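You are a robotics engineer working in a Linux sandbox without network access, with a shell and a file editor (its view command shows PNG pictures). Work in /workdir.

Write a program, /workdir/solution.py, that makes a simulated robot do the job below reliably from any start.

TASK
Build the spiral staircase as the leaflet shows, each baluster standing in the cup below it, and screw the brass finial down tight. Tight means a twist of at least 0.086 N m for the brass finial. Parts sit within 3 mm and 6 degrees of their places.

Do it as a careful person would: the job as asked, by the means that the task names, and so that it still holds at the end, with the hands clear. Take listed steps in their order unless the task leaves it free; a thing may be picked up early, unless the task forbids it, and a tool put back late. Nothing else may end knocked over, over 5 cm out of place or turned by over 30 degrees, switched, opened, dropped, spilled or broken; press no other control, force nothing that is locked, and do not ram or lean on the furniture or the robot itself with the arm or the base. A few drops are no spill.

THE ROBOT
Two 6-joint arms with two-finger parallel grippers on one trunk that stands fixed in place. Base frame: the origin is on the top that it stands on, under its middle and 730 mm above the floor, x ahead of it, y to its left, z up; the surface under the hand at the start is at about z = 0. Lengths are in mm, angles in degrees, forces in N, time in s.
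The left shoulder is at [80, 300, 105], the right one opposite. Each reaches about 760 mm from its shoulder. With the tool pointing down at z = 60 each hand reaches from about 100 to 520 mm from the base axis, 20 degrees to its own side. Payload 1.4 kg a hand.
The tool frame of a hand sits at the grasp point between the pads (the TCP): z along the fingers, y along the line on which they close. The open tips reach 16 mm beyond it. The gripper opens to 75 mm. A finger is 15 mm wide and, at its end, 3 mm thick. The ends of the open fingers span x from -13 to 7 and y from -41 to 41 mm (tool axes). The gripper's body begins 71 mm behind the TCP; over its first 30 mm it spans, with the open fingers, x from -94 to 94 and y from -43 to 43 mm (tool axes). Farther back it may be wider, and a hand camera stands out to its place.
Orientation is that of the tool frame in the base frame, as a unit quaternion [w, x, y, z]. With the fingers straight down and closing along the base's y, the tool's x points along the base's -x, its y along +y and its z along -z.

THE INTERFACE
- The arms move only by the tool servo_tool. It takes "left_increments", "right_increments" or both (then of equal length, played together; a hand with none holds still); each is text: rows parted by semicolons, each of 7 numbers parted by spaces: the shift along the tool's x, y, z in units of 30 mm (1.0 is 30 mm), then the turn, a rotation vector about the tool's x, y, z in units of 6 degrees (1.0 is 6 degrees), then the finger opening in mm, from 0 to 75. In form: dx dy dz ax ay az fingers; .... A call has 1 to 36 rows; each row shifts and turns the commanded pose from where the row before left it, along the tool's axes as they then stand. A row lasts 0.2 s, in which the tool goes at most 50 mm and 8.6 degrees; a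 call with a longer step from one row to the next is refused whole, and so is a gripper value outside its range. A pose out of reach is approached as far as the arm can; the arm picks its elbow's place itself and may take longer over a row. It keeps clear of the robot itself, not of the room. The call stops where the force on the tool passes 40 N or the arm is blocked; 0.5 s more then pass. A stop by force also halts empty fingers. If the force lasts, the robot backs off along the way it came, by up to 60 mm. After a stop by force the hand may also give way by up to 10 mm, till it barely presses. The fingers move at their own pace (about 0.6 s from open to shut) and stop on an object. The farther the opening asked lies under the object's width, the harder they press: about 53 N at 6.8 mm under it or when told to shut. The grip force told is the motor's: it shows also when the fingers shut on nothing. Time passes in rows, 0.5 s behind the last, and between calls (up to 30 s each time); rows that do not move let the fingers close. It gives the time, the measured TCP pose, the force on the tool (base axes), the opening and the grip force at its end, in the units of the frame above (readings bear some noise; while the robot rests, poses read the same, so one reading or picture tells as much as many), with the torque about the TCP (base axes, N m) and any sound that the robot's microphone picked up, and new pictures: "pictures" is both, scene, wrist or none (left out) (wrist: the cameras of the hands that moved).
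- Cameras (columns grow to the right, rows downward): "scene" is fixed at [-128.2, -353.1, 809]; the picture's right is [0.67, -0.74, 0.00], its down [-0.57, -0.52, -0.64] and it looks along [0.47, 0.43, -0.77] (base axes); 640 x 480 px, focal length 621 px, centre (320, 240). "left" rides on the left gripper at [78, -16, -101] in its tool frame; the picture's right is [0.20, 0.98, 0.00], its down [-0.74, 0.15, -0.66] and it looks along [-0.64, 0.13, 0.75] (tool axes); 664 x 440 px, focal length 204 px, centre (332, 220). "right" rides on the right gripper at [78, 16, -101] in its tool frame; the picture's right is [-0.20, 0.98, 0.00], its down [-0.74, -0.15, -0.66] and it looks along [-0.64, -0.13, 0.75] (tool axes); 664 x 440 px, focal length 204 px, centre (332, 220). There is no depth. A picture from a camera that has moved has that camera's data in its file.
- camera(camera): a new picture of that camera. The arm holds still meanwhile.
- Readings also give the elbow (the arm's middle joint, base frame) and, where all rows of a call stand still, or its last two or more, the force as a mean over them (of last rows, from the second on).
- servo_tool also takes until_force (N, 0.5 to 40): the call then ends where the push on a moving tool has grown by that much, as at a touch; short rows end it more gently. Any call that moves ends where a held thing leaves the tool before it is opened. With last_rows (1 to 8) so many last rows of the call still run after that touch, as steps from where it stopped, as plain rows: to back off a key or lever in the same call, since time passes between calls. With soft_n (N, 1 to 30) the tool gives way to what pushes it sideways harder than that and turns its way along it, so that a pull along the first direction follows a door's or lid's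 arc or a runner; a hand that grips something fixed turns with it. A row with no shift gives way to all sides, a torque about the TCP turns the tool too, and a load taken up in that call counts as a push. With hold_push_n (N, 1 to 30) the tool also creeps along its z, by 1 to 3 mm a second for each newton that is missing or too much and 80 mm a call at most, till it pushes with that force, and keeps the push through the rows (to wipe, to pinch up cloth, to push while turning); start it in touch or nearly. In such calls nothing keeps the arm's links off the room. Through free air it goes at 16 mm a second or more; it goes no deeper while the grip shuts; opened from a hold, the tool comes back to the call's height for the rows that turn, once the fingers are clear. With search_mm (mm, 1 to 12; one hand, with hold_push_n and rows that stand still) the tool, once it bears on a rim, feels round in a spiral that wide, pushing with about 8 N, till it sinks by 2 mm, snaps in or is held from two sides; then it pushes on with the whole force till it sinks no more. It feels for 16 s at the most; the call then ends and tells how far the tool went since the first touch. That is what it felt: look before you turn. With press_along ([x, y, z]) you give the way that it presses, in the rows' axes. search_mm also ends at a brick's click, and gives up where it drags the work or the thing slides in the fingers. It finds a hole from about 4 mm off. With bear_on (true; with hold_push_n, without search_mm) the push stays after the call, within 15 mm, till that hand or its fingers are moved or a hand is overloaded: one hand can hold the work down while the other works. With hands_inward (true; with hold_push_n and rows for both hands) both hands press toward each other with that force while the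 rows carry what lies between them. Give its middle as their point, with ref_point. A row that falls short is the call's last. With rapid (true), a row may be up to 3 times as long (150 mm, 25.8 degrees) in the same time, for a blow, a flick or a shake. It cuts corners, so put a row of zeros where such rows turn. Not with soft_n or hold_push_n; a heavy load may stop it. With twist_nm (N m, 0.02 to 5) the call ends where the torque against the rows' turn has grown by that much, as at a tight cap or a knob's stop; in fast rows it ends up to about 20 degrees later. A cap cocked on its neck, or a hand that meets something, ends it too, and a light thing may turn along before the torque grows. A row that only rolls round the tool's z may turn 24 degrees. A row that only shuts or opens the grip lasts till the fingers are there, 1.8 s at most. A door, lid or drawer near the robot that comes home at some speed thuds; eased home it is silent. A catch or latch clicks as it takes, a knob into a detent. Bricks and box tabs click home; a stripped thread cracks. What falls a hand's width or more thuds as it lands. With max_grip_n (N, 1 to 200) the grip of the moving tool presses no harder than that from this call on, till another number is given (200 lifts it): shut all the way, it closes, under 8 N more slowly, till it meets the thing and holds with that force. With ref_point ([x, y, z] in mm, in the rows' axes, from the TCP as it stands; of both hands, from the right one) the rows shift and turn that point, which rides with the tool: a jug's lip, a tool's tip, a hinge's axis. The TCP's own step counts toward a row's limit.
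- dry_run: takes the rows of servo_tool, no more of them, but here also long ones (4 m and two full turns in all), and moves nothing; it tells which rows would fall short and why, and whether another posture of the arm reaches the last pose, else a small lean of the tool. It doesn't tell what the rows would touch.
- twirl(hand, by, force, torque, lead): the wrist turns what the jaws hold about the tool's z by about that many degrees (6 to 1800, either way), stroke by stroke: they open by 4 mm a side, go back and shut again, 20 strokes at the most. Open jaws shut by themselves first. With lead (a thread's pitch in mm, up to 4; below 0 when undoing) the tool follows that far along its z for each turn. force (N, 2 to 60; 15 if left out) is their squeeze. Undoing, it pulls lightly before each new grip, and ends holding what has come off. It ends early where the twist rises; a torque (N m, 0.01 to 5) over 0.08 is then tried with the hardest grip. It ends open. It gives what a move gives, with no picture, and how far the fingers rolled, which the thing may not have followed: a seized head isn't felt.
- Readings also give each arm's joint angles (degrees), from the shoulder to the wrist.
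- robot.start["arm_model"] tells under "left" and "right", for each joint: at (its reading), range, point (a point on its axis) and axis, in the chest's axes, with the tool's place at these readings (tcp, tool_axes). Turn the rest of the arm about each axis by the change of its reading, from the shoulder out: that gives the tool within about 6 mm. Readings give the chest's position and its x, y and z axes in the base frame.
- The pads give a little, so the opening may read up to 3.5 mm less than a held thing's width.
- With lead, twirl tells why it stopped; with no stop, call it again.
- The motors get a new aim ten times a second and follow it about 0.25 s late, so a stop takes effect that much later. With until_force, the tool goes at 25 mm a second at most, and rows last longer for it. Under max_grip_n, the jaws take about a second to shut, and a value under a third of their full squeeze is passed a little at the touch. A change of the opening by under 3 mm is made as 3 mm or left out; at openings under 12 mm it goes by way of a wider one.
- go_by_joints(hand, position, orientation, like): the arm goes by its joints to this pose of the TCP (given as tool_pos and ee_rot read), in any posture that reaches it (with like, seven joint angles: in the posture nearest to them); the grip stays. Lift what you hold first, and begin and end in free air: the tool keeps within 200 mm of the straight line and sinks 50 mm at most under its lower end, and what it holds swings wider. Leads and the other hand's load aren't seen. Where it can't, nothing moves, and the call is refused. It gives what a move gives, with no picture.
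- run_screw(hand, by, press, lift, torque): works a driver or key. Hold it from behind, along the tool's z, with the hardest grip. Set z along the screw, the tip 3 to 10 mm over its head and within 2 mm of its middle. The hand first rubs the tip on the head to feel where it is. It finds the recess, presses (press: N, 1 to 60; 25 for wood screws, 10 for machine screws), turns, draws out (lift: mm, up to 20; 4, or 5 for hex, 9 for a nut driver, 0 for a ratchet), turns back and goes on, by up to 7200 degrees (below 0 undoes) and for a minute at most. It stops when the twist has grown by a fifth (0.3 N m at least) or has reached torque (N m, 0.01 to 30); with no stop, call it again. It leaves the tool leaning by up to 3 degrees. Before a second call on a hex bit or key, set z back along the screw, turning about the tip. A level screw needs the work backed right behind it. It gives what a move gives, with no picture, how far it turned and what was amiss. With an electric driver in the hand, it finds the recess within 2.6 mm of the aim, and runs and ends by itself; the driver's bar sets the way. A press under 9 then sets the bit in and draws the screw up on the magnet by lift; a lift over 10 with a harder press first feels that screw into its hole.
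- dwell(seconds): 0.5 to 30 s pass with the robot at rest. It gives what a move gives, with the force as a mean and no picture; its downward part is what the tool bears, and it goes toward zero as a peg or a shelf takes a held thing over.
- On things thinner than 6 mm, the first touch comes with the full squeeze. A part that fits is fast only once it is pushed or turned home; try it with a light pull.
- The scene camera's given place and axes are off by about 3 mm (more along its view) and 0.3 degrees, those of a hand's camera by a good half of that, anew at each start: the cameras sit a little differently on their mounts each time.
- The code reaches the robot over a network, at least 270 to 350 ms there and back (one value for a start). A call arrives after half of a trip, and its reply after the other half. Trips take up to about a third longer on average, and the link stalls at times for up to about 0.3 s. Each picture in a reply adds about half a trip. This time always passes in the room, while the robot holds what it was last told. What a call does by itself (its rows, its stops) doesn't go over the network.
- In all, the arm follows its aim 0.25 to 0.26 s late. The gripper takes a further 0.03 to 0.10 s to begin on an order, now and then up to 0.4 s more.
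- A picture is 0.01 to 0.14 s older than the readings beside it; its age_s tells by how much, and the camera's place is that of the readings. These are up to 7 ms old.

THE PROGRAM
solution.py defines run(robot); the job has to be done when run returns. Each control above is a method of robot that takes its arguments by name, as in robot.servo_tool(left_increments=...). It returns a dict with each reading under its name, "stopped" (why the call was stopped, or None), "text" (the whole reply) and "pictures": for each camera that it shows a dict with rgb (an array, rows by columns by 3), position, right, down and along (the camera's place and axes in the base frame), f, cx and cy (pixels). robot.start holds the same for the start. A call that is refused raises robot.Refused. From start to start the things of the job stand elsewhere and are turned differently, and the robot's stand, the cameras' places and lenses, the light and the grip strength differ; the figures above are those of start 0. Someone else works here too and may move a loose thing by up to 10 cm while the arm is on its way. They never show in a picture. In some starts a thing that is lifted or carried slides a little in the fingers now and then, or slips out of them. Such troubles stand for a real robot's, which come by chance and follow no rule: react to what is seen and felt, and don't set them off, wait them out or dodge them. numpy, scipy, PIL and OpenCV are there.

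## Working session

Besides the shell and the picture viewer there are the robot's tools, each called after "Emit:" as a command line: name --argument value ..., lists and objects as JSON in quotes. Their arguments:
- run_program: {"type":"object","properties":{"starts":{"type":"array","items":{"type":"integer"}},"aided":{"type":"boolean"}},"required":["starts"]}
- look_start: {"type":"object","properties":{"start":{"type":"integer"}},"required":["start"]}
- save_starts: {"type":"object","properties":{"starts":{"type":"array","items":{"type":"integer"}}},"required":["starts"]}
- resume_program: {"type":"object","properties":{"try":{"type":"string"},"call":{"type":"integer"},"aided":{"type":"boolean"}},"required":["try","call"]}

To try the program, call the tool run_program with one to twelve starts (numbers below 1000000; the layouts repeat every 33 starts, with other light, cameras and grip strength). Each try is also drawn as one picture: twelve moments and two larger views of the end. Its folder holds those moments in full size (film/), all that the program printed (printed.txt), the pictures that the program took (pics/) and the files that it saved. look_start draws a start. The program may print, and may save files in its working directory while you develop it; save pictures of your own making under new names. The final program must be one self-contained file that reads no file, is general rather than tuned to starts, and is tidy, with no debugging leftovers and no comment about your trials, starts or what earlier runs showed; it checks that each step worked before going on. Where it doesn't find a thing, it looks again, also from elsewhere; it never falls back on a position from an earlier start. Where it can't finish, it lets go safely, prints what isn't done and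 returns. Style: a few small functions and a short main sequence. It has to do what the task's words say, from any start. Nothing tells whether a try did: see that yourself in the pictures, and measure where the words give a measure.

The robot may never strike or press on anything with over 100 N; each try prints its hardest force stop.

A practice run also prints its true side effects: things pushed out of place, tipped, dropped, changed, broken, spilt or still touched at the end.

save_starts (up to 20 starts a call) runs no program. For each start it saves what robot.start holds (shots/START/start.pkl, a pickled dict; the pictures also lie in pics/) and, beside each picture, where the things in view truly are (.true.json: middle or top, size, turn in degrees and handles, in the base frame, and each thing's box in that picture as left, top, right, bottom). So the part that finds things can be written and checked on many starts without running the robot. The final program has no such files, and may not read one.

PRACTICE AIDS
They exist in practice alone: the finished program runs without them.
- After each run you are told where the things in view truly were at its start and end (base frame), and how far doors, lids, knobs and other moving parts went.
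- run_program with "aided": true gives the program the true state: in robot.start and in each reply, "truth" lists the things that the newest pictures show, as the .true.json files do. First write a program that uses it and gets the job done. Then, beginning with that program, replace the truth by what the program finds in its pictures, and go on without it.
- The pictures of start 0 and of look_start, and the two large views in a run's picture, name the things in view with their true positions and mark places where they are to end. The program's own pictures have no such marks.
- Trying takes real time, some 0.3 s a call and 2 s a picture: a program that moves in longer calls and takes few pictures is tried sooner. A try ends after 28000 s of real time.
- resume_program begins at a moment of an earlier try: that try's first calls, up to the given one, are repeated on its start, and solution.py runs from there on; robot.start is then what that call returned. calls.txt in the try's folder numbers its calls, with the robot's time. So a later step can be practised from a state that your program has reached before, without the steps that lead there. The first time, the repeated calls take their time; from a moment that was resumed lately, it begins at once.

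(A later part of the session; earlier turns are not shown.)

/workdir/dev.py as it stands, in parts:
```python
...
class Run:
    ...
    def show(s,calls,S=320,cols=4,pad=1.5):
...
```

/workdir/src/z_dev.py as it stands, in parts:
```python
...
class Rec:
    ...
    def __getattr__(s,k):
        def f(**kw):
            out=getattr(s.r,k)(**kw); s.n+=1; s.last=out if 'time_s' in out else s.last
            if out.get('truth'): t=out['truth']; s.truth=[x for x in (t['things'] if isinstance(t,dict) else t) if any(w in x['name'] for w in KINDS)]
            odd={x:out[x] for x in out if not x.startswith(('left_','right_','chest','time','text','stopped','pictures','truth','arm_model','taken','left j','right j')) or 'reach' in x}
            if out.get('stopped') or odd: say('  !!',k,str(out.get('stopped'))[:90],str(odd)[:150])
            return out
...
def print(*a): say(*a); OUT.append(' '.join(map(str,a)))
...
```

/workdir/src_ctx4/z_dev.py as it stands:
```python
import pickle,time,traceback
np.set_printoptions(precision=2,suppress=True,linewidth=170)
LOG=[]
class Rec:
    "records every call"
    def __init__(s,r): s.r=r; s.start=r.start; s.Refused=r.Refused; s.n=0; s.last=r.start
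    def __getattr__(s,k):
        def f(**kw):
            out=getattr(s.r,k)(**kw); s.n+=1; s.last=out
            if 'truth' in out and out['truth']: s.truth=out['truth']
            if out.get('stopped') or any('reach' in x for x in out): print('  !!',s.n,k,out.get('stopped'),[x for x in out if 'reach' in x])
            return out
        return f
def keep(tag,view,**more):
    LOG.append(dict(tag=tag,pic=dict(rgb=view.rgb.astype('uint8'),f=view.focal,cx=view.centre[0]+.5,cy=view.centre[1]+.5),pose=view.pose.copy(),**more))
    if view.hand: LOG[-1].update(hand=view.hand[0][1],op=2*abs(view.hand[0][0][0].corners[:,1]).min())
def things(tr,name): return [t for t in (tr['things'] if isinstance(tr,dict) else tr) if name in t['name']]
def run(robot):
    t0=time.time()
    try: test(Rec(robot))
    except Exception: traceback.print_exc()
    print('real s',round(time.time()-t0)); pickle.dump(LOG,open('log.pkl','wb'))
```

```bash
cd /workdir; for s in 0 1 2 3 4 7 9 10 14 18 24 25; do echo "== $s"; grep -E 'Trouble|!!|Not done|Traceback' runs/036_start$s/log.txt | grep -v 'torque grew' | cut -c1-150 | awk '{k=$3$4$5$6$7$8$9; if(k!=p)print; p=k}'; done; cat tmp/lb.sh
```

```text
== 0
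 391  1076 Trouble: the left arm cannot reach a pose.
 734  2026   !! servo_tool None {'heard': 'thud, thud'}
 736  2030 Trouble: the finial is not where it should be.
 759  2091 Trouble: neither hand can get at the next finial.
== 1
 231   674 Trouble: the newel post is not where it should be.
 267   788 Trouble: the newel post has slipped from the left hand.
 276   805 Trouble: the newel post is not where it was.
 347  1030 Trouble: neither hand can get at the next newel post.
== 2
 460  1264 Trouble: the tread is not where it was.
 538  1488 Trouble: neither hand can get at the next tread.
== 3
 500  1385 Trouble: the tread sticks on the pole.
 905  2517 Trouble: the finial does not go on.
== 4
 413  1167   !! servo_tool None {'right hand out of reach, approached as far as the arm can': "row 21 (row 21: the arm would meet the robot's body; sh
 413  1167 Trouble: the right arm was stopped: out of reach.
 490  1379 Trouble: the left arm cannot reach a pose.
 705  2004 Trouble: the base is not where it should be.
== 7
 344   895 Trouble: the left arm cannot reach a pose.
 454  1227   !! servo_tool stopped in row 25 (left hand): the held thing left the tool; the commanded pose is now the {}
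 454  1227 Trouble: the left arm was stopped: stopped in row 25 (left hand): the held thing left the tool; the commanded pose is now the measured one.
 571  1551 Trouble: neither hand can get at the next tread.
== 9
 266   699 Trouble: the tread lies askew in the fingers.
 269   706 Trouble: there is no place for the tread.
== 10
 486  1324 Trouble: the tread is not where it was.
== 14
 347   971 Trouble: the left arm cannot reach a pose.
 366  1019 Trouble: the tread is not where it was.
 542  1510 Trouble: the pole is not where it should be.
 672  1860 Trouble: the tread sticks on the pole.
== 18
 414  1151 Trouble: the tread sticks on the pole.
== 24
 375   995 Trouble: the left arm cannot reach a pose.
 547  1487 Trouble: the pole is not where it should be.
 613  1682 Trouble: the tread sticks on the pole.
 760  2063 Trouble: the finial lies the other way round.
== 25
 521  1452   !! servo_tool stopped in row 1 (right hand): the force on the tool passed its limit at 40 N (the reading {'stops so far': '1, the hardest
 521  1452 Trouble: the right arm was stopped: stopped in row 1 (right hand): the force on the tool passed its limit at 40 N (the readings are from af
 522  1454   !! dwell None {'stops so far': '1, the hardest at 40 N'}
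 524  1457   !! servo_tool None {'stops so far': '1, the hardest at 40 N'}
 526  1462   !! go_by_joints None {'stops so far': '1, the hardest at 40 N'}
 527  1470   !! servo_tool None {'stops so far': '1, the hardest at 40 N'}
 529  1476   !! go_by_joints None {'stops so far': '1, the hardest at 40 N'}
 530  1484   !! servo_tool None {'stops so far': '1, the hardest at 40 N'}
 538  1507 Trouble: the right arm cannot reach a pose.
 539  1509   !! dwell None {'stops so far': '1, the hardest at 40 N'}
 541  1514   !! go_by_joints None {'stops so far': '1, the hardest at 40 N'}
 542  1522   !! servo_tool None {'stops so far': '1, the hardest at 40 N'}
 550  1544   !! go_by_joints None {'stops so far': '1, the hardest at 40 N'}
 551  1550   !! servo_tool None {'stops so far': '1, the hardest at 40 N'}
 553  1553   !! go_by_joints None {'stops so far': '1, the hardest at 40 N'}
 554  1561   !! servo_tool None {'stops so far': '1, the hardest at 40 N'}
 566  1593   !! go_by_joints None {'stops so far': '1, the hardest at 40 N'}
 567  1601   !! servo_tool None {'stops so far': '1, the hardest at 40 N'}
 589  1654   !! go_by_joints None {'stops so far': '1, the hardest at 40 N'}
 590  1660   !! servo_tool None {'stops so far': '1, the hardest at 40 N'}
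 603  1695   !! go_by_joints None {'stops so far': '1, the hardest at 40 N'}
 604  1702   !! servo_tool None {'stops so far': '1, the hardest at 40 N'}
 628  1761   !! go_by_joints None {'stops so far': '1, the hardest at 40 N'}
 629  1769   !! servo_tool None {'stops so far': '1, the hardest at 40 N'}
 640  1797   !! go_by_joints None {'stops so far': '1, the hardest at 40 N'}
 641  1805   !! servo_tool None {'stops so far': '1, the hardest at 40 N'}
 664  1860   !! go_by_joints None {'stops so far': '1, the hardest at 40 N'}
 665  1868   !! servo_tool None {'stops so far': '1, the hardest at 40 N'}
 677  1900   !! go_by_joints None {'stops so far': '1, the hardest at 40 N'}
 678  1908   !! servo_tool None {'stops so far': '1, the hardest at 40 N'}
 690  1942 Trouble: the left arm cannot reach a pose.
 691  1944   !! dwell None {'stops so far': '1, the hardest at 40 N'}
 692  1948   !! servo_tool None {'stops so far': '1, the hardest at 40 N'}
 693  1949   !! dwell None {'stops so far': '1, the hardest at 40 N'}
 694  1950   !! go_by_joints None {'stops so far': '1, the hardest at 40 N'}
 695  1958   !! servo_tool None {'stops so far': '1, the hardest at 40 N'}
 702  1974 Trouble: the left arm cannot reach a pose.
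 703  1976   !! dwell None {'stops so far': '1, the hardest at 40 N'}
 704  1980   !! servo_tool None {'stops so far': '1, the hardest at 40 N'}
 705  1982   !! dwell None {'stops so far': '1, the hardest at 40 N'}
 706  1984   !! go_by_joints None {'stops so far': '1, the hardest at 40 N'}
 707  1992   !! servo_tool None {'stops so far': '1, the hardest at 40 N'}
 715  2013   !! go_by_joints None {'stops so far': '1, the hardest at 40 N'}
 716  2018   !! servo_tool None {'stops so far': '1, the hardest at 40 N'}
 728  2050   !! go_by_joints None {'stops so far': '1, the hardest at 40 N'}
 729  2058   !! servo_tool None {'stops so far': '1, the hardest at 40 N'}
 743  2091   !! go_by_joints None {'stops so far': '1, the hardest at 40 N'}
 744  2099   !! servo_tool None {'stops so far': '1, the hardest at 40 N'}
 777  2208   !! go_by_joints None {'stops so far': '1, the hardest at 40 N'}
 778  2216   !! servo_tool None {'stops so far': '1, the hardest at 40 N'}
 811  2324   !! go_by_joints None {'stops so far': '1, the hardest at 40 N'}
 812  2331   !! servo_tool None {'stops so far': '1, the hardest at 40 N'}
 846  2443   !! go_by_joints None {'stops so far': '1, the hardest at 40 N'}
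 847  2451   !! servo_tool None {'stops so far': '1, the hardest at 40 N'}
 880  2562   !! go_by_joints None {'stops so far': '1, the hardest at 40 N'}
 881  2570   !! servo_tool None {'stops so far': '1, the hardest at 40 N'}
 890  2593   !! go_by_joints None {'stops so far': '1, the hardest at 40 N'}
 891  2597   !! servo_tool None {'stops so far': '1, the hardest at 40 N'}
 895  2604   !! go_by_joints None {'stops so far': '1, the hardest at 40 N'}
 896  2609   !! servo_tool None {'stops so far': '1, the hardest at 40 N'}
 899  2616   !! go_by_joints None {'stops so far': '1, the hardest at 40 N'}
 900  2624   !! servo_tool None {'stops so far': '1, the hardest at 40 N'}
 906  2638   !! go_by_joints None {'stops so far': '1, the hardest at 40 N'}
 907  2643   !! servo_tool None {'stops so far': '1, the hardest at 40 N'}
 921  2677   !! go_by_joints None {'stops so far': '1, the hardest at 40 N'}
 922  2686   !! servo_tool None {'stops so far': '1, the hardest at 40 N'}
 932  2713   !! go_by_joints None {'stops so far': '1, the hardest at 40 N'}
 933  2718   !! servo_tool None {'stops so far': '1, the hardest at 40 N'}
 937  2724   !! go_by_joints None {'stops so far': '1, the hardest at 40 N'}
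 938  2728   !! servo_tool None {'stops so far': '1, the hardest at 40 N'}
 941  2734   !! go_by_joints None {'stops so far': '1, the hardest at 40 N'}
 942  2742   !! servo_tool None {'stops so far': '1, the hardest at 40 N'}
 947  2756   !! go_by_joints None {'stops so far': '1, the hardest at 40 N'}
 948  2762   !! servo_tool None {'stops so far': '1, the hardest at 40 N'}
#!/bin/sh
# lb.sh RUN fromcall tocall [width]
awk -v a=$2 -v b=$3 '$1+0>=a && $1+0<=b && $1 ~ /^[0-9]+$/' runs/$1/log.txt | grep -v -E 'refit|steady right|STEP' | sed 's/ T\[[^]]*109\].*$//; s/  */ /g; s/\[ /[/g; s/ \]/]/g; s/^ *\([0-9]*\) [0-9]*/\1/; s/ base.*//' | cut -c1-${4:-140}
```

```bash
cd /workdir; sed -i "s/'taken','left j'/'taken','stops so','left j'/" src/z_dev.py; sed -i '/stops so far/{/passed its limit/!d}' runs/036_start25/log.txt; awk '$1+0>=700 && $1+0<=762' runs/036_start0/log.txt | grep -v steady | sed 's/  */ /g' | cut -c1-190; sed -n '/^class Run/,$p' dev.py | cut -c1-230
```

```text
 701 1931 lags 0 2 3 -0 -0 way [[57.0, 260.0], [7.0, 260.0]]
 701 1931 set_home 260.0
 702 1931 sight [ 0.2 -0. 4.9] a259.2 hand[3.1 0. 1.5][ 0.1 -2.2 -0.2] w11.3 lag[-1.9 1. -0.7] Ls0.94 Ll0.86 base [375.2 127. ] T[374 125 109] y-84 t0
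 706 1943 accept True [-0.1 -0. 0.9] [ -0.7 -0.7 -99.9] sleeve [373.7 126.8 179.4] y-17 T[374 125 179] y-131 t1 Ls0.95 Ll0.90
 706 1943 STEP 11 finial cpu 114 mem 194
 706 1943 take left finial@[240. 244. 18.] b0/90 False
 710 1954 refit True finial [238.2 229.5 10.7] y76 T[240 227 12] y-90 t115 lag[-0.6 -0. -0.7] Lf0.70 Lf0.55
 712 1959 refit True finial [237.9 230. 10.9] y74 T[240 227 12] y-90 t115 lag[-0.7 -0.2 -1.3] Lf0.68 Lf0.45
 714 1963 refit True finial [238. 229.7 11. ] y75 T[240 227 12] y-90 t115 lag[-1.6 0.6 -1.2] Lf0.76 Lf0.60
 722 1990 took hand[-0.9 -0.2 -1.5][ 0.5 -0.6 -0. ] w16.6 Lf0.79
 722 1990 STEP 11 finial cpu 115 mem 194
 722 1990 thread -105.0
 728 2009 sight [-1.9 0.5 24.5] a255.4 hand[-1. 0.1 -1.4][ 0.5 -2.4 0.1] w16.6 lag[-0.5 -0.2 1.4] Lf0.77 Ls0.97 base [374.2 126.7] T[374 125 109] y-84 t0
 731 2017 sight [ 0. 0. 16.8] a255.0 hand[-1. -0.1 -1.4][ 0.3 -2.7 0.1] w16.6 lag[-0.8 -0.4 0. ] Lf0.82 Ls0.95 base [373.4 126.5] T[374 125 109] y-84 t0
 733 2024 sight [-0.2 -0. 8.4] a255.7 hand[-0.6 0.3 -1.4][ 1. -2.7 0.8] w16.6 lag[0.7 0.5 4.1] Lf0.67 Ls0.92 base [374. 127.7] T[374 125 109] y-84 t0
 734 2026 !! servo_tool None {'heard': 'thud, thud'}
 736 2030 Trouble: the finial is not where it should be.
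 738 2034 STEP 11 finial cpu 116 mem 194
 738 2034 search finial [373.9 128.5 231.3]
 759 2091 found; missing []
 759 2091 found; missing []
 759 2091 Trouble: neither hand can get at the next finial.
 761 2095 STEP 11 finial cpu 119 mem 194
 761 2095 Trouble: neither hand can get at the next finial.
class Run:
    "a run of the dev build: its log and pictures"
    def __init__(s,name):
        s.dir=glob.glob('/workdir/runs/%s'%name)[0]; s.L=pickle.load(open(s.dir+'/log.pkl','rb')); s.V={e['n']:e for e in s.L if e['tag']=='view'}; s.T=[e for e in s.L if e['tag']=='trace']; s.files=dict(zip(list(s.V)[::-1],sorted
    def pic(s,n):
        f=s.files[n]; assert f.endswith(n[1]); p=json.load(open(f+'.json')); p['rgb']=np.array(Image.open(f+'.png').convert('RGB')); return p
    def view(s,n):
        e=s.V[n]; v=View(s.pic(n),e['pose'],[(hand_solids(e['op']),e['hand'])]); v.n=n; v.joints=e['q']; v.opening=e['op']; return v
    def room(s,n=None):
        e=[e for e in s.L if e['tag']=='state' and (n is None or e['n']>=n)][0]; S=pickle.loads(e['blob']); part=lambda p:p and Part(KINDS[p[0]],p[1],p[2]); room=Room.__new__(Room); room.dice=np.random.default_rng(0); room.failure
        for d in S['arms']:
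            a=Arm.__new__(Arm); a.threaded=False; a.mishaps=0; a.__dict__.update(d); a.load=part(d['load']); a.grasp=d.get('grasp',a.load and a.load.pose); a.hold=a.load and a.load.kind.grips[d['hold']]; arms.append(a)
        room.left,room.right=room.arms=tuple(arms); room.loose=[part(p) for p in S['loose']]; room.built=[part(p) for p in S['built']]; room.walls=S['walls']; room.mast=S['mast']; room.n=e['n']; return room
    def views(s,room,lo=0,hi=None):
        out=[]
        for n in s.V:
            if lo<=n[0]<=(room.n if hi is None else hi): v=s.view(n); v.arm=room.arms[n[1]=='right']; out.append(v.arm.place_view(v))
        return out
    def show(s,calls,S=320,cols=4,pad=1.5):
        out=[]
        for n in [n for n in s.V if n[0] in calls]:
            v=s.view(n); T=[e for e in s.T if e['n']==n][-3:]; M=[]
            for e in T:
                v.pose=e['vpose']; so=[post((0,0,0),2.7,-e['len'],0,BRASS)] if e['kind']=='rod' else KINDS[e['kind']].solids
                M+=[(contour(v,so,e['fit']),RED),(contour(v,so,e['prior'])[::3],CYAN)]
            out.append(tile(v,[(np.vstack([m for m,_ in M]),None),*M],S,label='%d%s %s'%(n[0],n[1][0],' '.join('%.2f'%e['share'] for e in T)),pad=pad) if M else tile(v,[],S,box=(0,-112,664),label=n))
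        sheet(out,cols)
```

```bash
cd /workdir; export OMP_NUM_THREADS=1; python - <<'E'
exec(open('dev.py').read())
r=Run('036_start0'); r.show([722,728,731,733],S=320,cols=4,pad=1.1)
for n in r.V:
    if 722<=n[0]<=736: print(n,[(t['centre'],t['tilt']) for t in r.V[n]['truth'] if 'finial' in t['name']])
E
for s in 3 4 10 18 24 25; do echo == $s; awk '/STEP 11 finial/{f=1} /STEP 12/{f=0} f' runs/036_start$s/log.txt | grep -E 'sight|accept|took|Trouble|take' | sed 's/  */ /g; s/ base.*//' | cut -c1-150 | tail -22; done
```

```text
(722, 'left') [([241.0, 228.0, 37.0], 114)]
(728, 'left') [([377.0, 124.0, 251.0], 2)]
(731, 'left') [([377.0, 127.0, 243.0], 3)]
(733, 'left') [([377.0, 126.0, 235.0], 3)]
(736, 'left') [([510.0, 155.0, 9.0], 95)]
== 3
 881 2445 sight [ 0.2 -6.5 5.2] a-95.5 hand[ 1. 0.2 -4. ][ 1. -8.7 0. ] w16.5 lag[1.2 0.4 3.3] Lf0.85 Ls0.49
 885 2457 sight [ 0.9 -3.5 32.4] a-95.2 hand[ 0.1 -0. -2.3][-0. -4.6 -0.1] w16.2 lag[-1.7 -1.3 13.8] Lf0.76 Ls0.57
 889 2468 sight [-0.6 4.5 18.7] a-95.0 hand[-0.2 -0.2 -1.8][-0.7 -1.2 -0. ] w16.2 lag[-0.4 0.6 -0.4] Lf0.82 Ls0.53
 892 2476 sight [ 1.3 3.2 16. ] a-94.9 hand[-0.1 0. -2. ][ 0. -2.6 0. ] w16.2 lag[-0.1 0.9 -0.3] Lf0.72 Ls0.49
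 897 2494 sight [ 0.1 3.9 12.6] a-95.1 hand[-0.1 -0.3 -2. ][-1.1 -1.4 -0. ] w16.2 lag[-0.5 0.6 7.7] Lf0.69 Ls0.55
 899 2498 sight [-0. 3.7 21.1] a-95.1 hand[ 0. -0.2 -2.2][-0.5 -2.9 -0. ] w16.2 lag[-0.1 0.5 0.6] Lf0.78 Ls0.58
 902 2506 sight [-0.3 -0.6 17.3] a-94.8 hand[-0.1 -0.2 -2.1][-0.3 -3. 0. ] w16.2 lag[0.1 0.4 0.7] Lf0.69 Ls0.51
 904 2513 sight [-0.6 0.3 12.2] a-95.0 hand[ 0.1 -0.1 -2.3][-0.9 -2.8 -0.1] w16.2 lag[0.1 0.5 7.8] Lf0.67 Ls0.53
 905 2517 Trouble: the finial does not go on.
 917 2552 sight [-3.7 0.2 23.8] a-95.0 hand[ 0.1 -0.6 -2.2][-1.2 -2.8 -0.1] w16.2 lag[ 1.4 -2. 1.6] Lf0.66 Ls0.59
 920 2560 sight [-0.9 3.7 16.6] a-95.1 hand[-0.1 -0.3 -1.9][-0.6 -2.1 -0. ] w16.2 lag[-0.1 -0.1 0.8] Lf0.72 Ls0.56
 922 2565 sight [-0.2 -2. 19.3] a-95.0 hand[-0.3 -1.6 -1.3][-2.1 -3. -0.3] w16.2 lag[0.3 0.8 0.4] Lf0.62 Ls0.55
 926 2579 sight [ 1.6 -0.3 11.6] a-94.7 hand[-0.1 -0.2 -2.1][-0.5 -2.8 -0. ] w16.2 lag[1.2 0.1 8.5] Lf0.68 Ls0.57
 928 2583 sight [ 2.4 -0.5 18.8] a-94.7 hand[-0. -0.2 -2.1][-0.4 -3.3 0.1] w16.2 lag[0.6 0.6 0.2] Lf0.67 Ls0.52
 931 2591 sight [-2.1 -1.1 18.6] a-95.4 hand[-0.4 -1.7 -1.2][-2. -3.3 -0.1] w16.2 lag[-0.2 -0.3 1. ] Lf0.54 Ls0.60
 934 2599 sight [ 1.3 -3.2 16.6] a-95.1 hand[-0.1 -1. -1.9][-2. -2. -0.2] w16.2 lag[-0.2 0.5 -0.2] Lf0.67 Ls0.56
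 937 2610 sight [ 0.6 -4. 13.3] a-95.1 hand[-0.1 -1.5 -1.8][-2.4 -3.6 -0.3] w16.2 lag[-0.3 0.7 7.1] Lf0.58 Ls0.59
 939 2614 sight [ 1.1 -4. 21.9] a-94.6 hand[-0.2 -0.5 -1.7][-0.8 -0.9 -0. ] w16.2 lag[-0.4 0.1 0.6] Lf0.71 Ls0.58
 942 2622 sight [-0.5 5.1 17.2] a-95.3 hand[-0.8 -0.2 -0.9][-0.7 -0.3 -0. ] w16.2 lag[ 0.4 -0.6 0.6] Lf0.70 Ls0.53
 944 2627 sight [-0.4 1.7 14.4] a-94.9 hand[-0.1 -0.6 -2. ][-1.2 -1.4 0. ] w16.2 lag[-0.3 -0.1 -0.8] Lf0.65 Ls0.52
 946 2633 sight [-0.4 0. 7.2] a-94.9 hand[ 0.5 0.5 -1.5][ 0.5 -2. -0.2] w16.2 lag[ 0.1 -0.7 1.8] Lf0.71 Ls0.77
 949 2640 accept True [ 0.2 -0. 3.8] [ -2.1 -3. -97.1] finial [431. 533.1 229.3] y29 T[427 527 229] y-169 t0 Lf0.80 Ls0.85
== 4
 684 1936 take left finial@[467. 145. 8.] ~b-180/-75 False
 700 1986 took hand[ 3.3 -1.1 -3.2][-0.4 -0.4 -0.1] w16.6 Lf0.70
 705 2004 Trouble: the
 717 2043 Trouble: the
 740 2121 take left finial@[157. 76. 8.] b0/90 False
 756 2167 took hand[2.3 0.8 3.3][0.2 2.8 0.1] w16.4 Lf0.68
 762 2186 sight [-0.5 0.1 23.9] a-80.3 hand[1.5 0.8 4.5][0. 8.2 0. ] w16.4 lag[ 0. -0.3 -0.2] Lf0.89 Ls0.89
 764 2191 sight [-0.1 0. 17. ] a-79.7 hand[1.8 0.7 4. ][-0.4 5.7 0. ] w16.4 lag[-0.7 -0. 0. ] Lf0.70 Ls0.90
 766 2198 sight [-1.4 0.4 12.3] a-79.7 hand[1.7 0.8 4.2][0.1 6.5 0.1] w16.4 lag[ 0.5 -1.3 7.8] Lf0.82 Ls0.93
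 768 2202 sight [ 1.1 0.5 19. ] a-79.5 hand[1.7 0.9 4.1][0.1 6. 0.1] w16.4 lag[ 0.1 0.8 -1.1] Lf0.85 Ls0.89
 771 2210 sight [ 0.4 -2. 17. ] a-80.2 hand[1.7 0.6 4.2][-0.6 5.6 0. ] w16.4 lag[-0.4 0.5 0.1] Lf0.81 Ls0.90
 773 2217 sight [-0. -0. 4.1] a-80.0 hand[-1. 1.1 2.3][0.6 6.7 0.4] w16.4 lag[ 0.8 -0.6 2.1] Lf0.80 Ls0.79
 776 2223 accept True [0.6 0.2 2.8] [ -3.3 -4. -83.4] finial [352.7 216.7 224.9] y11 T[355 216 229] y-144 t0 Lf0.90 Ls0.54
== 10
 720 1960 take left finial@[135. 17. 10.] b0/90 False
 734 2000 took hand[-0.3 0. 1.1][ 0.3 3.3 -0. ] w17.2 Lf0.73
 740 2018 sight [ 0.6 -3.2 20.9] a-84.9 hand[ 0.2 -0.2 0.3][-0.7 -0.1 0. ] w16.9 lag[-0. 0.7 -0.7] Lf0.77 Ls0.90
 744 2029 sight [-0.7 2.4 16.8] a-85.0 hand[ 0.2 -0.3 0.4][-0.4 0.1 -0. ] w16.9 lag[-0.3 0.4 -2.1] Lf0.71 Ls0.83
 746 2033 sight [ 0.7 -1.6 15.7] a-85.2 hand[ 0.2 -0.1 0.3][-0.5 0.2 0. ] w16.9 lag[-0.3 -0.1 0.4] Lf0.76 Ls0.95
 749 2044 sight [-0.4 -0.1 2.9] a-85.2 hand[-1. -0.2 -1.6][-0.3 -2.5 0.6] w16.8 lag[ 0.1 -0.8 0.8] Lf0.85 Ls0.89
 752 2050 accept True [0.3 0. 3.4] [ -2. -3.7 -86.5] finial [413. 131.4 227.1] y21 T[413 134 229] y-169 t0 Lf0.84 Ls0.93
== 18
 728 2066 take right finial@[286. 73. 8.] b-180/-105
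 743 2110 took hand[-0. -0.2 5.1][-0.4 3.4 0. ] w16.0 Rf0.77
 754 2146 take left finial@[158. 48. 13.] b0/75 False
 767 2185 took hand[ 2.1 -0.1 1.1][-0.9 -2. 0. ] w16.5 Lf0.93
 771 2198 sight [-2.1 -0.3 21.4] a80.0 hand[ 2.2 -0.9 1.2][-0.2 -0.9 -0. ] w16.5 lag[ 0.8 0.5 -0.9] Lf0.81 Ls0.98
 774 2206 sight [ 0.2 1. 16.6] a79.9 hand[ 2.2 -1.1 1.2][-0.2 -1.4 -0. ] w16.5 lag[-0.7 -0.4 -0.4] Lf0.87 Ls0.93
 776 2213 sight [ 2.6 1.3 11.4] a79.6 hand[ 2.2 -1.1 1.2][-0.2 -1.5 -0. ] w16.5 lag[-2.3 -1.6 6.5] Lf0.84 Ls0.87
 778 2217 sight [ 2. 0.8 20.7] a79.7 hand[ 2.2 -1.1 1.1][-0.3 -2.1 -0.1] w16.5 lag[-1.3 -0.9 0.6] Lf0.88 Ls1.00
 782 2229 sight [-0.3 1.8 17.3] a80.1 hand[ 2.3 -0.9 1. ][-0.2 -2.4 -0. ] w16.5 lag[ 0.3 0.4 -0.1] Lf0.94 Ls1.00
 784 2236 sight [0.1 0. 5.1] a79.7 hand[ 0.6 -0.5 0.2][ 0.7 -2.7 0. ] w16.5 lag[-0.6 -0.4 2.2] Lf0.62 Ls0.89
 787 2242 accept True [0.1 0. 4.7] [-0.6 0.9 79.2] finial [404.3 123.2 229. ] y-87 T[403 122 229] y80 t0 Lf0.72 Ls0.96
== 24
 756 2052 take left finial@[139. 169. 2.] b0/75 False
 760 2063 Trouble: the finial lies the other way round.
 764 2075 take left finial@[137. 141. 5.] b-180/-105
 780 2121 took hand[-3.6 0.3 4.9][ 1.2 -2. -0.1] w17.1 Lf0.58
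 787 2143 take left finial@[185. -77. 16.] b0/105 False
 802 2186 took hand[-0.6 0. 0.8][1.9 2.9 0. ] w16.6 Lf0.69
 808 2205 sight [ 0.6 -0.5 24.4] a245.6 hand[-0.4 -0.1 0.6][ 0.5 -3.5 0.1] w16.6 lag[0.1 0.7 1.5] Lf0.83 Ls0.97
 812 2216 sight [-0.2 0.7 17.3] a244.6 hand[-0.6 -0. 0.8][ 0.6 -2. 0.1] w16.6 lag[-0.5 -0.8 -0.2] Lf0.68 Ls0.97
 814 2224 sight [0. 0. 3.2] a245.1 hand[ 0.8 0.9 -1.9][ 2.8 -5.7 0.2] w16.6 lag[-0.9 -0.5 1.1] Lf0.72 Ls1.00
 817 2230 accept True [-0.1 0.1 2.7] [ -4.1 -4.4 -115.3] finial [350.8 98.5 226.1] y-9 T[354 100 229] y-171 t0 Lf0.81 Ls0.98
== 25
 662 1857 take left finial@[323. 73. 17.] b0/105 False
 676 1898 took hand[2.1 0.5 3.3][-0.7 3. -0. ] w16.8 Lf0.73
 681 1915 sight [ 0.3 1.3 21.9] a4.6 hand[1.9 0.4 3.5][ 1.1 3.8 -0.1] w16.6 lag[ 1.5 -0.5 -1.5] Lf0.79 Ls0.78
 685 1926 sight [ 0.4 -4. 17.3] a4.9 hand[ 1.9 -0. 3.5][-0.2 2.8 -0.1] w16.6 lag[ 1.4 -1.7 0.2] Lf0.86 Ls0.74
 689 1938 sight [-1.3 -0.6 20.7] a5.0 hand[ 0.8 -1.1 4.7][-1.8 6.1 -0.3] w16.6 lag[-0.4 0.5 2.8] Lf0.58 Ls0.72
 690 1942 Trouble: the left arm cannot reach a pose.
 699 1966 sight [-2. 1.9 24.7] a5.3 hand[1.8 0.4 3.6][-0.3 3.6 -0.1] w16.6 lag[-0.2 0.3 1.7] Lf0.86 Ls0.74
 702 1974 sight [-2.9 -1.1 18.3] a5.2 hand[-0.8 0.8 5.8][0.3 8.4 0. ] w16.6 lag[ 0.7 0.3 -0.8] Lf0.63 Ls0.75
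 702 1974 Trouble: the left arm cannot reach a pose.
 713 2010 take left finial@[165. 101. 11.] b0/90 False
 727 2048 took hand[0.8 0.2 1.9][ 0.5 -1.7 0. ] w16.4 Lf0.81
 733 2066 sight [ 2.2 0.4 21.7] a9.7 hand[1.5 0.2 0.7][ 0.2 -7.3 0. ] w16.4 lag[-0.1 0.1 -0.3] Lf0.94 Ls0.92
 736 2075 sight [ 0.4 0.4 16.4] a10.1 hand[1.4 0.5 0.8][ 0.7 -7.1 0.1] w16.4 lag[-0.3 -0.1 -0.6] Lf0.89 Ls0.95
 738 2082 sight [ 0. -0.1 6.8] a9.1 hand[1.5 0.7 0.7][ 1.3 -7.9 -1. ] w16.4 lag[0. 0.1 2.9] Lf0.90 Ls0.82
 741 2088 accept True [-0.1 0.3 4.9] [ 0.2 -3.3 7.6] finial [406.8 334.2 227.8] y25 T[409 333 229] y-178 t0 Lf0.76 Ls0.79
```

View /workdir/tmp/a.png

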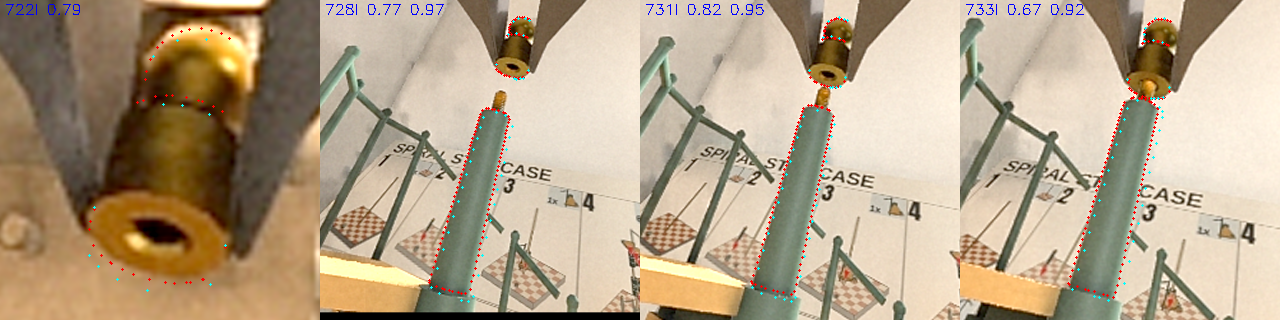

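```bash
cd /workdir; export OMP_NUM_THREADS=1; python - <<'E'
exec(open('dev.py').read())
r=Run('036_start3'); r.show([881,885,889,897,902,904,922,946],S=320,cols=4,pad=1.1)
for n in r.V:
    if 860<=n[0]<=949: print(n[0],[(t['centre'],t['tilt']) for t in r.V[n]['truth'] if 'finial' in t['name'] or 'sleeve' in t['name']])
E
tmp/lb.sh 036_start3 820 882 170
```

```text
861 [([427.0, 527.0, 179.0], 0), ([425.0, 525.0, 235.0], 1)]
863 [([427.0, 527.0, 179.0], 0), ([424.0, 525.0, 243.0], 2)]
867 [([427.0, 527.0, 179.0], 0), ([423.0, 522.0, 241.0], 1)]
870 [([427.0, 527.0, 179.0], 0), ([424.0, 523.0, 239.0], 3)]
875 [([427.0, 527.0, 179.0], 0), ([421.0, 523.0, 236.0], 4)]
877 [([427.0, 527.0, 179.0], 0), ([421.0, 522.0, 243.0], 5)]
879 [([427.0, 527.0, 179.0], 0), ([426.0, 526.0, 239.0], 4)]
881 [([427.0, 527.0, 179.0], 0), ([427.0, 527.0, 229.0], 0)]
885 [([426.0, 527.0, 179.0], 0), ([423.0, 526.0, 255.0], 6)]
889 [([426.0, 527.0, 179.0], 0), ([420.0, 521.0, 241.0], 1)]
892 [([426.0, 527.0, 179.0], 0), ([419.0, 523.0, 238.0], 4)]
897 [([426.0, 527.0, 179.0], 1), ([420.0, 522.0, 234.0], 7)]
899 [([426.0, 527.0, 179.0], 1), ([420.0, 522.0, 244.0], 6)]
902 [([426.0, 527.0, 179.0], 1), ([424.0, 524.0, 239.0], 5)]
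904 [([426.0, 527.0, 179.0], 1), ([423.0, 524.0, 234.0], 7)]
912 [([426.0, 527.0, 179.0], 1), ([259.0, 529.0, 140.0], 24)]
917 [([427.0, 527.0, 179.0], 1), ([427.0, 523.0, 247.0], 6)]
920 [([427.0, 527.0, 179.0], 1), ([426.0, 525.0, 241.0], 6)]
922 [([427.0, 527.0, 179.0], 1), ([428.0, 530.0, 242.0], 6)]
926 [([427.0, 527.0, 179.0], 1), ([427.0, 529.0, 236.0], 7)]
928 [([427.0, 527.0, 179.0], 1), ([427.0, 530.0, 243.0], 6)]
931 [([427.0, 527.0, 179.0], 1), ([429.0, 529.0, 242.0], 5)]
934 [([427.0, 527.0, 179.0], 1), ([429.0, 531.0, 240.0], 5)]
937 [([427.0, 527.0, 179.0], 1), ([428.0, 530.0, 236.0], 8)]
939 [([427.0, 527.0, 179.0], 1), ([428.0, 529.0, 245.0], 6)]
942 [([427.0, 527.0, 179.0], 1), ([424.0, 524.0, 240.0], 7)]
944 [([427.0, 527.0, 179.0], 1), ([425.0, 526.0, 238.0], 7)]
946 [([427.0, 527.0, 179.0], 1), ([425.0, 526.0, 230.0], 6)]
949 [([427.0, 527.0, 179.0], 1), ([427.0, 527.0, 229.0], 0)]
830 took hand[0.2 -0.3 -2.5][-0.7 -5.1 -0.] w16.5 Lf0.79
830 thread -95.0
835 sight [8.5 -0.6 11.6] a-94.2 hand[0.1 -0.2 -2.4][-0.7 -4.4 0.] w16.5 lag[-3.1 3.3 -9.3] Lf0.77 Ls0.56
839 sight [9.2 -1.3 13.4] a-92.6 hand[-0.2 0.2 -2.][0.5 -1.8 0.1] w16.5 lag[-4.8 5.6 -5.1] Lf0.71 Ls0.47
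843 sight [8.9 1.1 13.2] a-92.0 hand[-0.3 0.4 -1.9][0. 0.1 0.1] w16.5 lag[-5.6 5.9 -5.4] Lf0.78 Ls0.57
848 sight [8.1 -1.4 13.2] a-92.5 hand[-0.2 0.4 -2.][0.8 -1.9 0.] w16.5 lag[-2.4 6.5 9.3] Lf0.67 Ls0.51
852 sight [7.1 1.4 13.] a-92.7 hand[0.1 -0.1 -2.3][-0. -3.5 -0.] w16.5 lag[-4.7 4.3 -6.1] Lf0.76 Ls0.54
856 sight [-5.4 -2.6 16.9] a-95.2 hand[0.2 -0.1 -2.6][0. -5.2 -0.] w16.5 lag[0.6 -1.4 0.2] Lf0.80 Ls0.63
859 sight [0.9 -2.3 17.1] a-94.5 hand[-0.2 0.3 -1.9][0.6 -1. 0.] w16.5 lag[0.7 0.6 0.4] Lf0.75 Ls0.63
861 sight [-0.1 -1.3 13.3] a-95.2 hand[-0.2 0.2 -1.9][0.2 -0. -0.] w16.5 lag[0.4 0.4 7.1] Lf0.80 Ls0.55
863 sight [0.3 -0.9 20.7] a-94.9 hand[-0.2 0.4 -2.][-0.4 0.1 0.] w16.5 lag[0.3 0. -0.] Lf0.88 Ls0.58
867 sight [-1.1 2.1 18.5] a-95.1 hand[-0.1 0.2 -2.2][-0.2 -2. 0.] w16.5 lag[0.5 -0.7 1.1] Lf0.74 Ls0.54
870 sight [-1.3 -0.3 15.9] a-95.0 hand[0.2 -0.2 -2.4][-0.3 -4.4 -0.] w16.5 lag[0.4 0.4 0.2] Lf0.82 Ls0.52
875 sight [0.4 2.3 13.] a-95.0 hand[0.1 -0. -2.4][-0.5 -3.6 0.] w16.5 lag[0.1 0.3 7.7] Lf0.81 Ls0.55
877 sight [0.5 2.3 21.] a-94.9 hand[-0. 0.3 -2.2][0.5 -2.8 -0.] w16.5 lag[-0.5 -0.3 0.2] Lf0.72 Ls0.56
879 sight [-0.3 -2.7 17.] a-94.4 hand[-0.1 0.2 -2.1][0.1 -1.7 0.1] w16.5 lag[0.2 0.5 -0.5] Lf0.74 Ls0.59
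881 sight [0.2 -6.5 5.2] a-95.5 hand[1. 0.2 -4.][1. -8.7 0.] w16.5 lag[1.2 0.4 3.3] Lf0.85 Ls0.49
```

View /workdir/tmp/a.png

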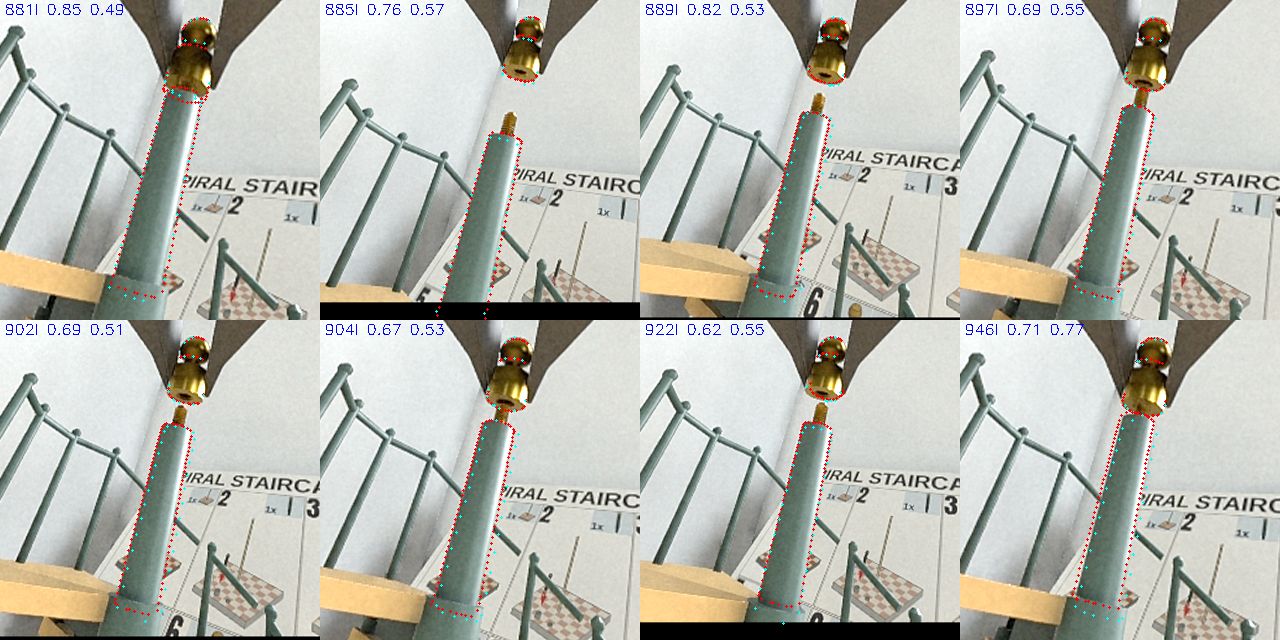

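```bash
cd /workdir; sed -n '1,/^def base_guesses/p' src/b_vision.py | cut -c1-170 | head -250
```

```text
# ---------------------------------------------------------------- pictures

GREEN, BRASS, WOOD, FREE = range(4)  # layers of a picture


def shades(rgb):
    """For green and for brass, a value that is low on a part and higher beside it."""
    red, green, blue = np.moveaxis(rgb, -1, 0)
    return np.stack([red, 255 * (blue + 4) / (red + green + 8)], -1)


def tints(rgb):
    """The shades, made independent of how bright the light is."""
    values = np.log(shades(rgb) + 8) * np.float32([0.7, 1.3])
    values[..., GREEN] += 1.5 * np.log((rgb[..., 0] + 8) / (rgb[..., 1] + 8))
    return values


class View:
    """A picture together with the pose of the camera that took it."""

    def __init__(self, picture, pose=None, hand=()):
        self.rgb, self.hand = np.ascontiguousarray(picture["rgb"], np.uint8), hand
        self.focal, self.centre = picture["f"], np.array([picture["cx"], picture["cy"]]) - 0.5
        self.pose = camera_pose(picture) if pose is None else pose

    @cached_property
    def marks(self):
        """How much each pixel stands out as green or brass, looks like wood, and is left free by the hand."""
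        red, green, blue = np.moveaxis(np.float32(self.rgb) + 8, -1, 0)
        dark, brass, tinged = (cv2.morphologyEx(blur(image, 0.5), cv2.MORPH_BLACKHAT, np.ones((35, 35)))
                               for image in (*np.moveaxis(tints(np.float32(self.rgb)), -1, 0), np.log(red / green)))
        marks = np.clip(np.dstack([np.minimum(dark / 1.3, tinged / 0.3), brass - 0.4]), 0, 1)
        marks = blur(0.5 * (marks + cv2.dilate(marks, np.ones((3, 3)))), 0.8)
        marks = np.dstack([marks, np.clip(np.log(red / blue), 0, 0.55), np.ones_like(red)])
        for solids, pose in self.hand:
            for solid in solids:
                corners = np.clip(self.project(place(pose, solid.corners)), -9999, 9999).astype(np.int32)
                cv2.fillConvexPoly(marks, cv2.convexHull(corners), (0, 0, 0, 0))
        return np.uint8(255 * marks)

    def marks_at(self, points):
        return sample(self.marks, self.project(points)) / 255

    @property
    def eye(self):
        return self.pose[:3, 3]

    def project(self, points):
        local = (points - self.eye) @ self.pose[:3, :3]
        return local[..., :2] / np.maximum(local[..., 2:], 1e-3) * self.focal + self.centre

    def inside(self, pixels, margin=3):
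        return ((pixels > margin) & (pixels < np.array(self.rgb.shape[1::-1]) - 1 - margin)).all(-1)

    def on_level(self, pixels, level):
        """Where the pixels' rays meet the x-y plane of a pose."""
        rays = np.c_[(pixels - self.centre) / self.focal, np.ones(len(pixels))] @ self.pose[:3, :3].T
        drop = np.minimum(rays @ level[:3, 2], -1e-3)
        return self.eye + rays * ((level[:3, 3] - self.eye) @ level[:3, 2] / drop)[:, None]


def camera_pose(picture):
    u, _, vt = np.linalg.svd(np.array([picture["right"], picture["down"], picture["along"]]).T)
    pose = shift(*picture["position"])
    pose[:3, :3] = u @ vt
    return pose


def sample(image, pixels):
    """Bilinear values of an image at any array of pixels; zero outside."""
    flat = np.clip(pixels.reshape(-1, 2), -9, 9999).astype(np.float32)
    grid = np.resize(flat, (len(flat) // 1000 + 1, 1000, 2))
    values = np.float32(cv2.remap(image, grid, None, cv2.INTER_LINEAR))
    return values.reshape(-1, *image.shape[2:])[:len(flat)].reshape(pixels.shape[:-1] + image.shape[2:])


def blur(image, sigma):
    return cv2.GaussianBlur(image, (0, 0), sigma)


def align(view, pose, points, pixels, normals, prior, doubt, scale, colours=None):
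    """Moves a pose so that its points project onto the lines through the pixels.

    doubt: how far the pose may be from the prior, as (x, y, z, turn x, turn y, turn z).
    An outline may show a little wider or narrower than it is, by a halo for each of its colours."""
    weights, halo = np.diag((0.25 / np.r_[doubt, 0.5, 0.7]) ** 2), np.zeros(2)
    kinds = np.zeros((len(points), 2)) if colours is None else np.eye(2)[colours]
    for _ in range(5):
        world = place(pose, points)
        local = (world - view.eye) @ view.pose[:3, :3]
        miss = ((view.project(world) - pixels) * normals).sum(1) + kinds @ halo
        slope = np.c_[normals, -(normals * local[:, :2]).sum(1) / local[:, 2]] * (view.focal / local[:, 2:])
        slope = slope @ view.pose[:3, :3].T
        slope = np.c_[slope, np.radians(np.cross(world - pose[:3, 3], slope)), kinds]
        trust = slope.T / (1 + (miss / scale) ** 2) ** 2
        away = np.r_[pose[:3, 3] - prior[:3, 3], rotation(pose @ inv(prior)), halo]
        step = -np.linalg.solve(trust @ slope + weights, trust @ miss + weights @ away)
        pose = shift(*step[:3]) @ about(pose[:3, 3], turn(*step[3:6])) @ pose
        halo += step[6:]
    return pose, miss


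# ---------------------------------------------------------------- the tiled base (origin: foot of the pole)

TILE, DECK, POLE = 19.5, 14.0, 204.0


def lattice(half):
    i, j = np.mgrid[-half:half + 1, -half:half + 1].reshape(2, -1)
    return np.c_[i, j, 0 * i] * TILE


def tile_corners(view):
    """Pixels where two red and two white tiles meet."""
    red, grey, blue = cv2.split(np.float32(view.rgb))
    smooth = blur(np.log(grey + 10), 1.2)
    xx, yy, xy = (cv2.Sobel(smooth, cv2.CV_32F, *order) for order in ((2, 0), (0, 2), (1, 1)))
    saddle = xy ** 2 - xx * yy
    peaks = (saddle == cv2.dilate(saddle, np.ones((5, 5)))) & (saddle > 0.006)
    redness = blur((red - 2 * grey + blue) / (red + grey + blue + 20), 1)
    colourful = cv2.morphologyEx(redness, cv2.MORPH_GRADIENT, np.ones((9, 9))) > 0.022
    pixels = np.argwhere(peaks & colourful)[:, ::-1].astype(np.float32)
    pixels = pixels[view.inside(pixels, 5)]
    if not len(pixels):
        return pixels
    pixels = cv2.cornerSubPix(grey, pixels.reshape(-1, 1, 2).copy(), (3, 3), (-1, -1), (3, 30, 0.01)).reshape(-1, 2)
    angles = np.arange(16) * np.pi / 8
    ring = sample(smooth, pixels[:, None] + 3 * np.c_[np.cos(angles), np.sin(angles)])
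    symmetric = (ring[:, :8] - ring[:, 8:]).std(1) < 0.6 * ring.std(1)
    return pixels[symmetric & (sample(saddle, pixels) > 0.6 * ring.var(1))]


def match_tiles(view, corners, pose, grid, radii):
    """Fits a pose to the tile corners, spreading from its origin; also tells which grid points agree."""
    prior, agree = pose, np.zeros(len(grid), bool)
    for radius, scale in radii:
        gaps = norm(place(inv(pose), view.on_level(corners, pose))[None] - grid[:, None], axis=2)
        near = (gaps.min(1) < 0.3 * TILE) & (norm(grid, axis=1) < radius * TILE)
        if near.sum() < 4:
            break
        pose, miss = align(view, pose, grid[near].repeat(2, 0), corners[gaps.argmin(1)[near]].repeat(2, 0),
                           np.tile(np.eye(2), (near.sum(), 1)), prior, [8, 8, 8, 2, 2, 2], scale)
        agree[:] = False
        agree[near] = norm(miss.reshape(-1, 2), axis=1) < 0.5
    return pose, agree


def track_base(view, expected):
    """The base's pose as a view shows it near where it is expected, and how many corners agree."""
    corners = tile_corners(view)
    if len(corners) < 4:
        return expected, 0
    pose, agree = match_tiles(view, corners, expected, lattice(3), [(5, 4), (5, 1.5), (5, 0.6), (5, 0.4)])
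    return pose, agree.sum()


def tile_edges(view, expected):
    """The tiles near where they are expected, in the form in which `trace` gives edges; or None."""
    pose, count = track_base(view, expected)
    points, normals = lattice(2).repeat(4, 0), np.tile([[1, 0], [0, 1], [-1, 0], [0, -1]], (25, 1))
    return (points, view.project(place(pose, points)), normals, GREEN) if count >= 10 else None


def base_guesses(view):
```

```bash
cd /workdir; awk '$1+0>=170 && $1+0<=350' runs/036_start1/log.txt | grep -v -E 'steady|STEP' | sed 's/  */ /g; s/ T\[[^]]*109\].*$//' | cut -c1-170 | head -60
```

```text
 174 508 took hand[-0.4 1.4 1.3][-0.3 -0.3 0. ] w5.0 Ln0.65
 174 508 thread -20.0
 177 519 touch_down -20.0
 178 519 sight [-3.5 -3.4 28.7] a-19.7 hand[-0.2 1.6 1.6][ 0.1 -0.3 0.1] w5.0 lag[-0. 1.4 -0. ] Ln1.00 Lb0.14 base [385. 431.8]
 183 538 sight [10.3 9.3 -7.4] a-12.1 hand[-0.2 1.5 1.6][-0.3 -0.3 0.1] w5.0 lag[-0.1 0.6 2.8] Ln0.71 Lb0.85 base [380. 425.7]
 188 554 sight [-3.7 3.4 24.7] a-28.0 hand[-10.1 0.1 8.9][ 0.4 -5. 0.2] w5.0 lag[ 0.4 0.6 -1.1] Ln0.84 Lb0.97 base [381.2 422. ]
 192 565 sight [-3.5 -0.6 12.9] a-20.0 hand[-12.3 -0.5 6. ][-0.5 -1.8 0.2] w5.0 lag[-0.3 0.3 -1.1] Ln0.57 Lb0.97 base [379.9 423. ]
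 196 576 sight [ 0.1 0.9 14.8] a-19.8 hand[-12.4 -0.3 6. ][-0.2 -1.7 0.2] w5.0 lag[-0.4 -0.5 -0.4] Ln0.60 Lb1.00 base [380.2 422.4]
 198 583 sight [ 0.7 0.4 11.2] a-20.2 hand[-12.4 1. 6.3][ 2.5 -0.4 0.3] w5.0 lag[-0.9 -0.5 11.5] Ln0.57 Lb1.00 base [380. 422.]
 202 594 sight [ 2.2 -3. 21.7] a-20.0 hand[-10.1 0.1 8.9][ 0.5 -4.7 0.2] w5.0 lag[0.5 0.3 1.1] Ln0.85 Lb0.97 base [380.1 422.9]
 205 602 sight [-0.7 -0.1 13.6] a-20.2 hand[-12. -0. 6.6][-0.6 -1.6 0.2] w4.3 lag[-0.2 -0.1 0.4] Ln0.76 Lb1.00 base [380. 423.2]
 208 609 sight [ 2.5 -0.5 13.8] a-20.0 hand[-12.1 0. 6.4][-0.4 -1.5 0.2] w4.3 lag[ 0.2 -0.4 -0.3] Ln0.65 Lb1.00 base [380.5 422.1]
 210 616 sight [-0.1 -0.5 5.5] a-19.6 hand[-16.4 2. 7.3][ 4.5 -0.4 0.6] w4.3 lag[0.9 1.2 5.4] Ln0.56 Lb1.00 base [379.4 421.9]
 214 628 sight [ 0.9 -0. 15.4] a-20.1 hand[-12.3 0.2 6.2][ 0.3 -2.3 0.2] w4.3 lag[-2.3 -0.6 -3. ] Ln0.45 Lb1.00 base [380.1 422.1]
 217 635 sight [-2.5 1.5 13.2] a-20.1 hand[-12.3 0.1 6.2][-0.1 -1.2 0.2] w4.3 lag[-0.4 0. -1. ] Ln0.59 Lb1.00 base [380.2 422.8]
 219 642 sight [-0.8 -1.7 10.2] a-20.1 hand[-12.2 0.2 6.4][ 0.1 -1.1 0.2] w4.3 lag[ 0.3 -0.3 10.2] Ln0.58 Lb1.00 base [379.6 422. ]
 223 654 sight [ 0.9 0.3 20.8] a-19.6 hand[-11.3 1.2 7.6][ 1.9 -0.9 0.3] w4.3 lag[-0.6 0.2 0.8] Ln0.42 Lb1.00 base [380.3 422.1]
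 226 661 sight [ 2.3 -2. 12.9] a-20.0 hand[-12. -0. 6.5][-0.4 -1.5 0.2] w4.3 lag[-0.2 0. 0.4] Ln0.62 Lb1.00 base [380.4 421.9]
 228 668 sight [-0.1 -0.5 1.9] a-19.9 hand[-16.3 3.4 4.5][ 6. -0.4 0.4] w4.3 lag[ 1.6 -0.2 3.8] Ln0.47 Lb1.00 base [379.3 422. ]
 231 674 Trouble: the newel post is not where it should be.
 233 677 search newel post [438. 403.2 60.1]
 254 735 found; missing ['finial', 'tread']
 254 735 found; missing ['finial', 'tread']
 254 735 take left newel@[502. 233. 9.] 0/40 False
 258 761 refit True newel [489. 239.1 39.4] y9 T[428 381 25] y15 t103 lag[-0.5 -1.1 -0.3] Lt0.31 Lt0.25 Lt0.32 Ln0.67
 260 766 refit True newel [492.6 242.8 44.1] y8 T[428 381 25] y15 t103 lag[-1.5 0.3 -2.6] Ln0.62
 262 770 refit True newel [495.5 243.7 45.7] y7 T[428 381 25] y15 t103 lag[-1.3 -0.5 -2. ] Ln0.62
 267 788 Trouble: the newel post has slipped from the left hand.
 271 794 refit True newel [496. 241.6 61. ] y6 T[428 381 25] y15 t103 lag[-0.4 -0.4 -2.4] Ln0.63
 272 796 take left newel@[501. 240. 27.] 0/30 False
 276 805 refit False newel [496. 241.6 61. ] y6 T[428 381 25] y15 t103 lag[-1.5 -1.2 0. ] Ln0.26
 276 805 Trouble: the newel post is not where it was.
 278 808 search newel post [495.6 241.7 64. ]
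 296 855 found; missing ['finial', 'tread']
 296 855 found; missing ['finial', 'tread']
 296 855 take left newel@[451. 360. -1.] ~0/20 False
 300 884 refit False newel [440.6 357.1 31.5] y9 T[428 381 25] y15 t103 lag[-0.1 -0. 0.7] Lt0.74 Lt0.22 Lt0.27 Ln0.14
 300 884 Trouble: the newel post is not where it was.
 302 886 search newel post [439.7 356.8 34.4]
 322 946 found; missing ['finial', 'tread', 'newel post']
 322 946 found; missing ['finial', 'tread']
 322 946 restage left newel@[479. 307. -1.] b0/90 [151.5 48. 4.3]
 322 946 take left newel@[479. 307. -1.] b0/90
 326 980 refit False newel [471.3 274.9 8. ] y-111 T[428 381 25] y15 t103 lag[0.1 0.7 4.4] Ln0.53 Ln0.00 Ln0.72 Ln0.08
 326 980 Trouble: the newel post is not where it was.
 328 983 search newel post [470.6 272.1 8.9]
 347 1030 found; missing ['finial', 'newel post']
 347 1030 found; missing ['finial']
 347 1030 Trouble: neither hand can get at the next newel post.
 349 1043 Trouble: neither hand can get at the next newel post.
```

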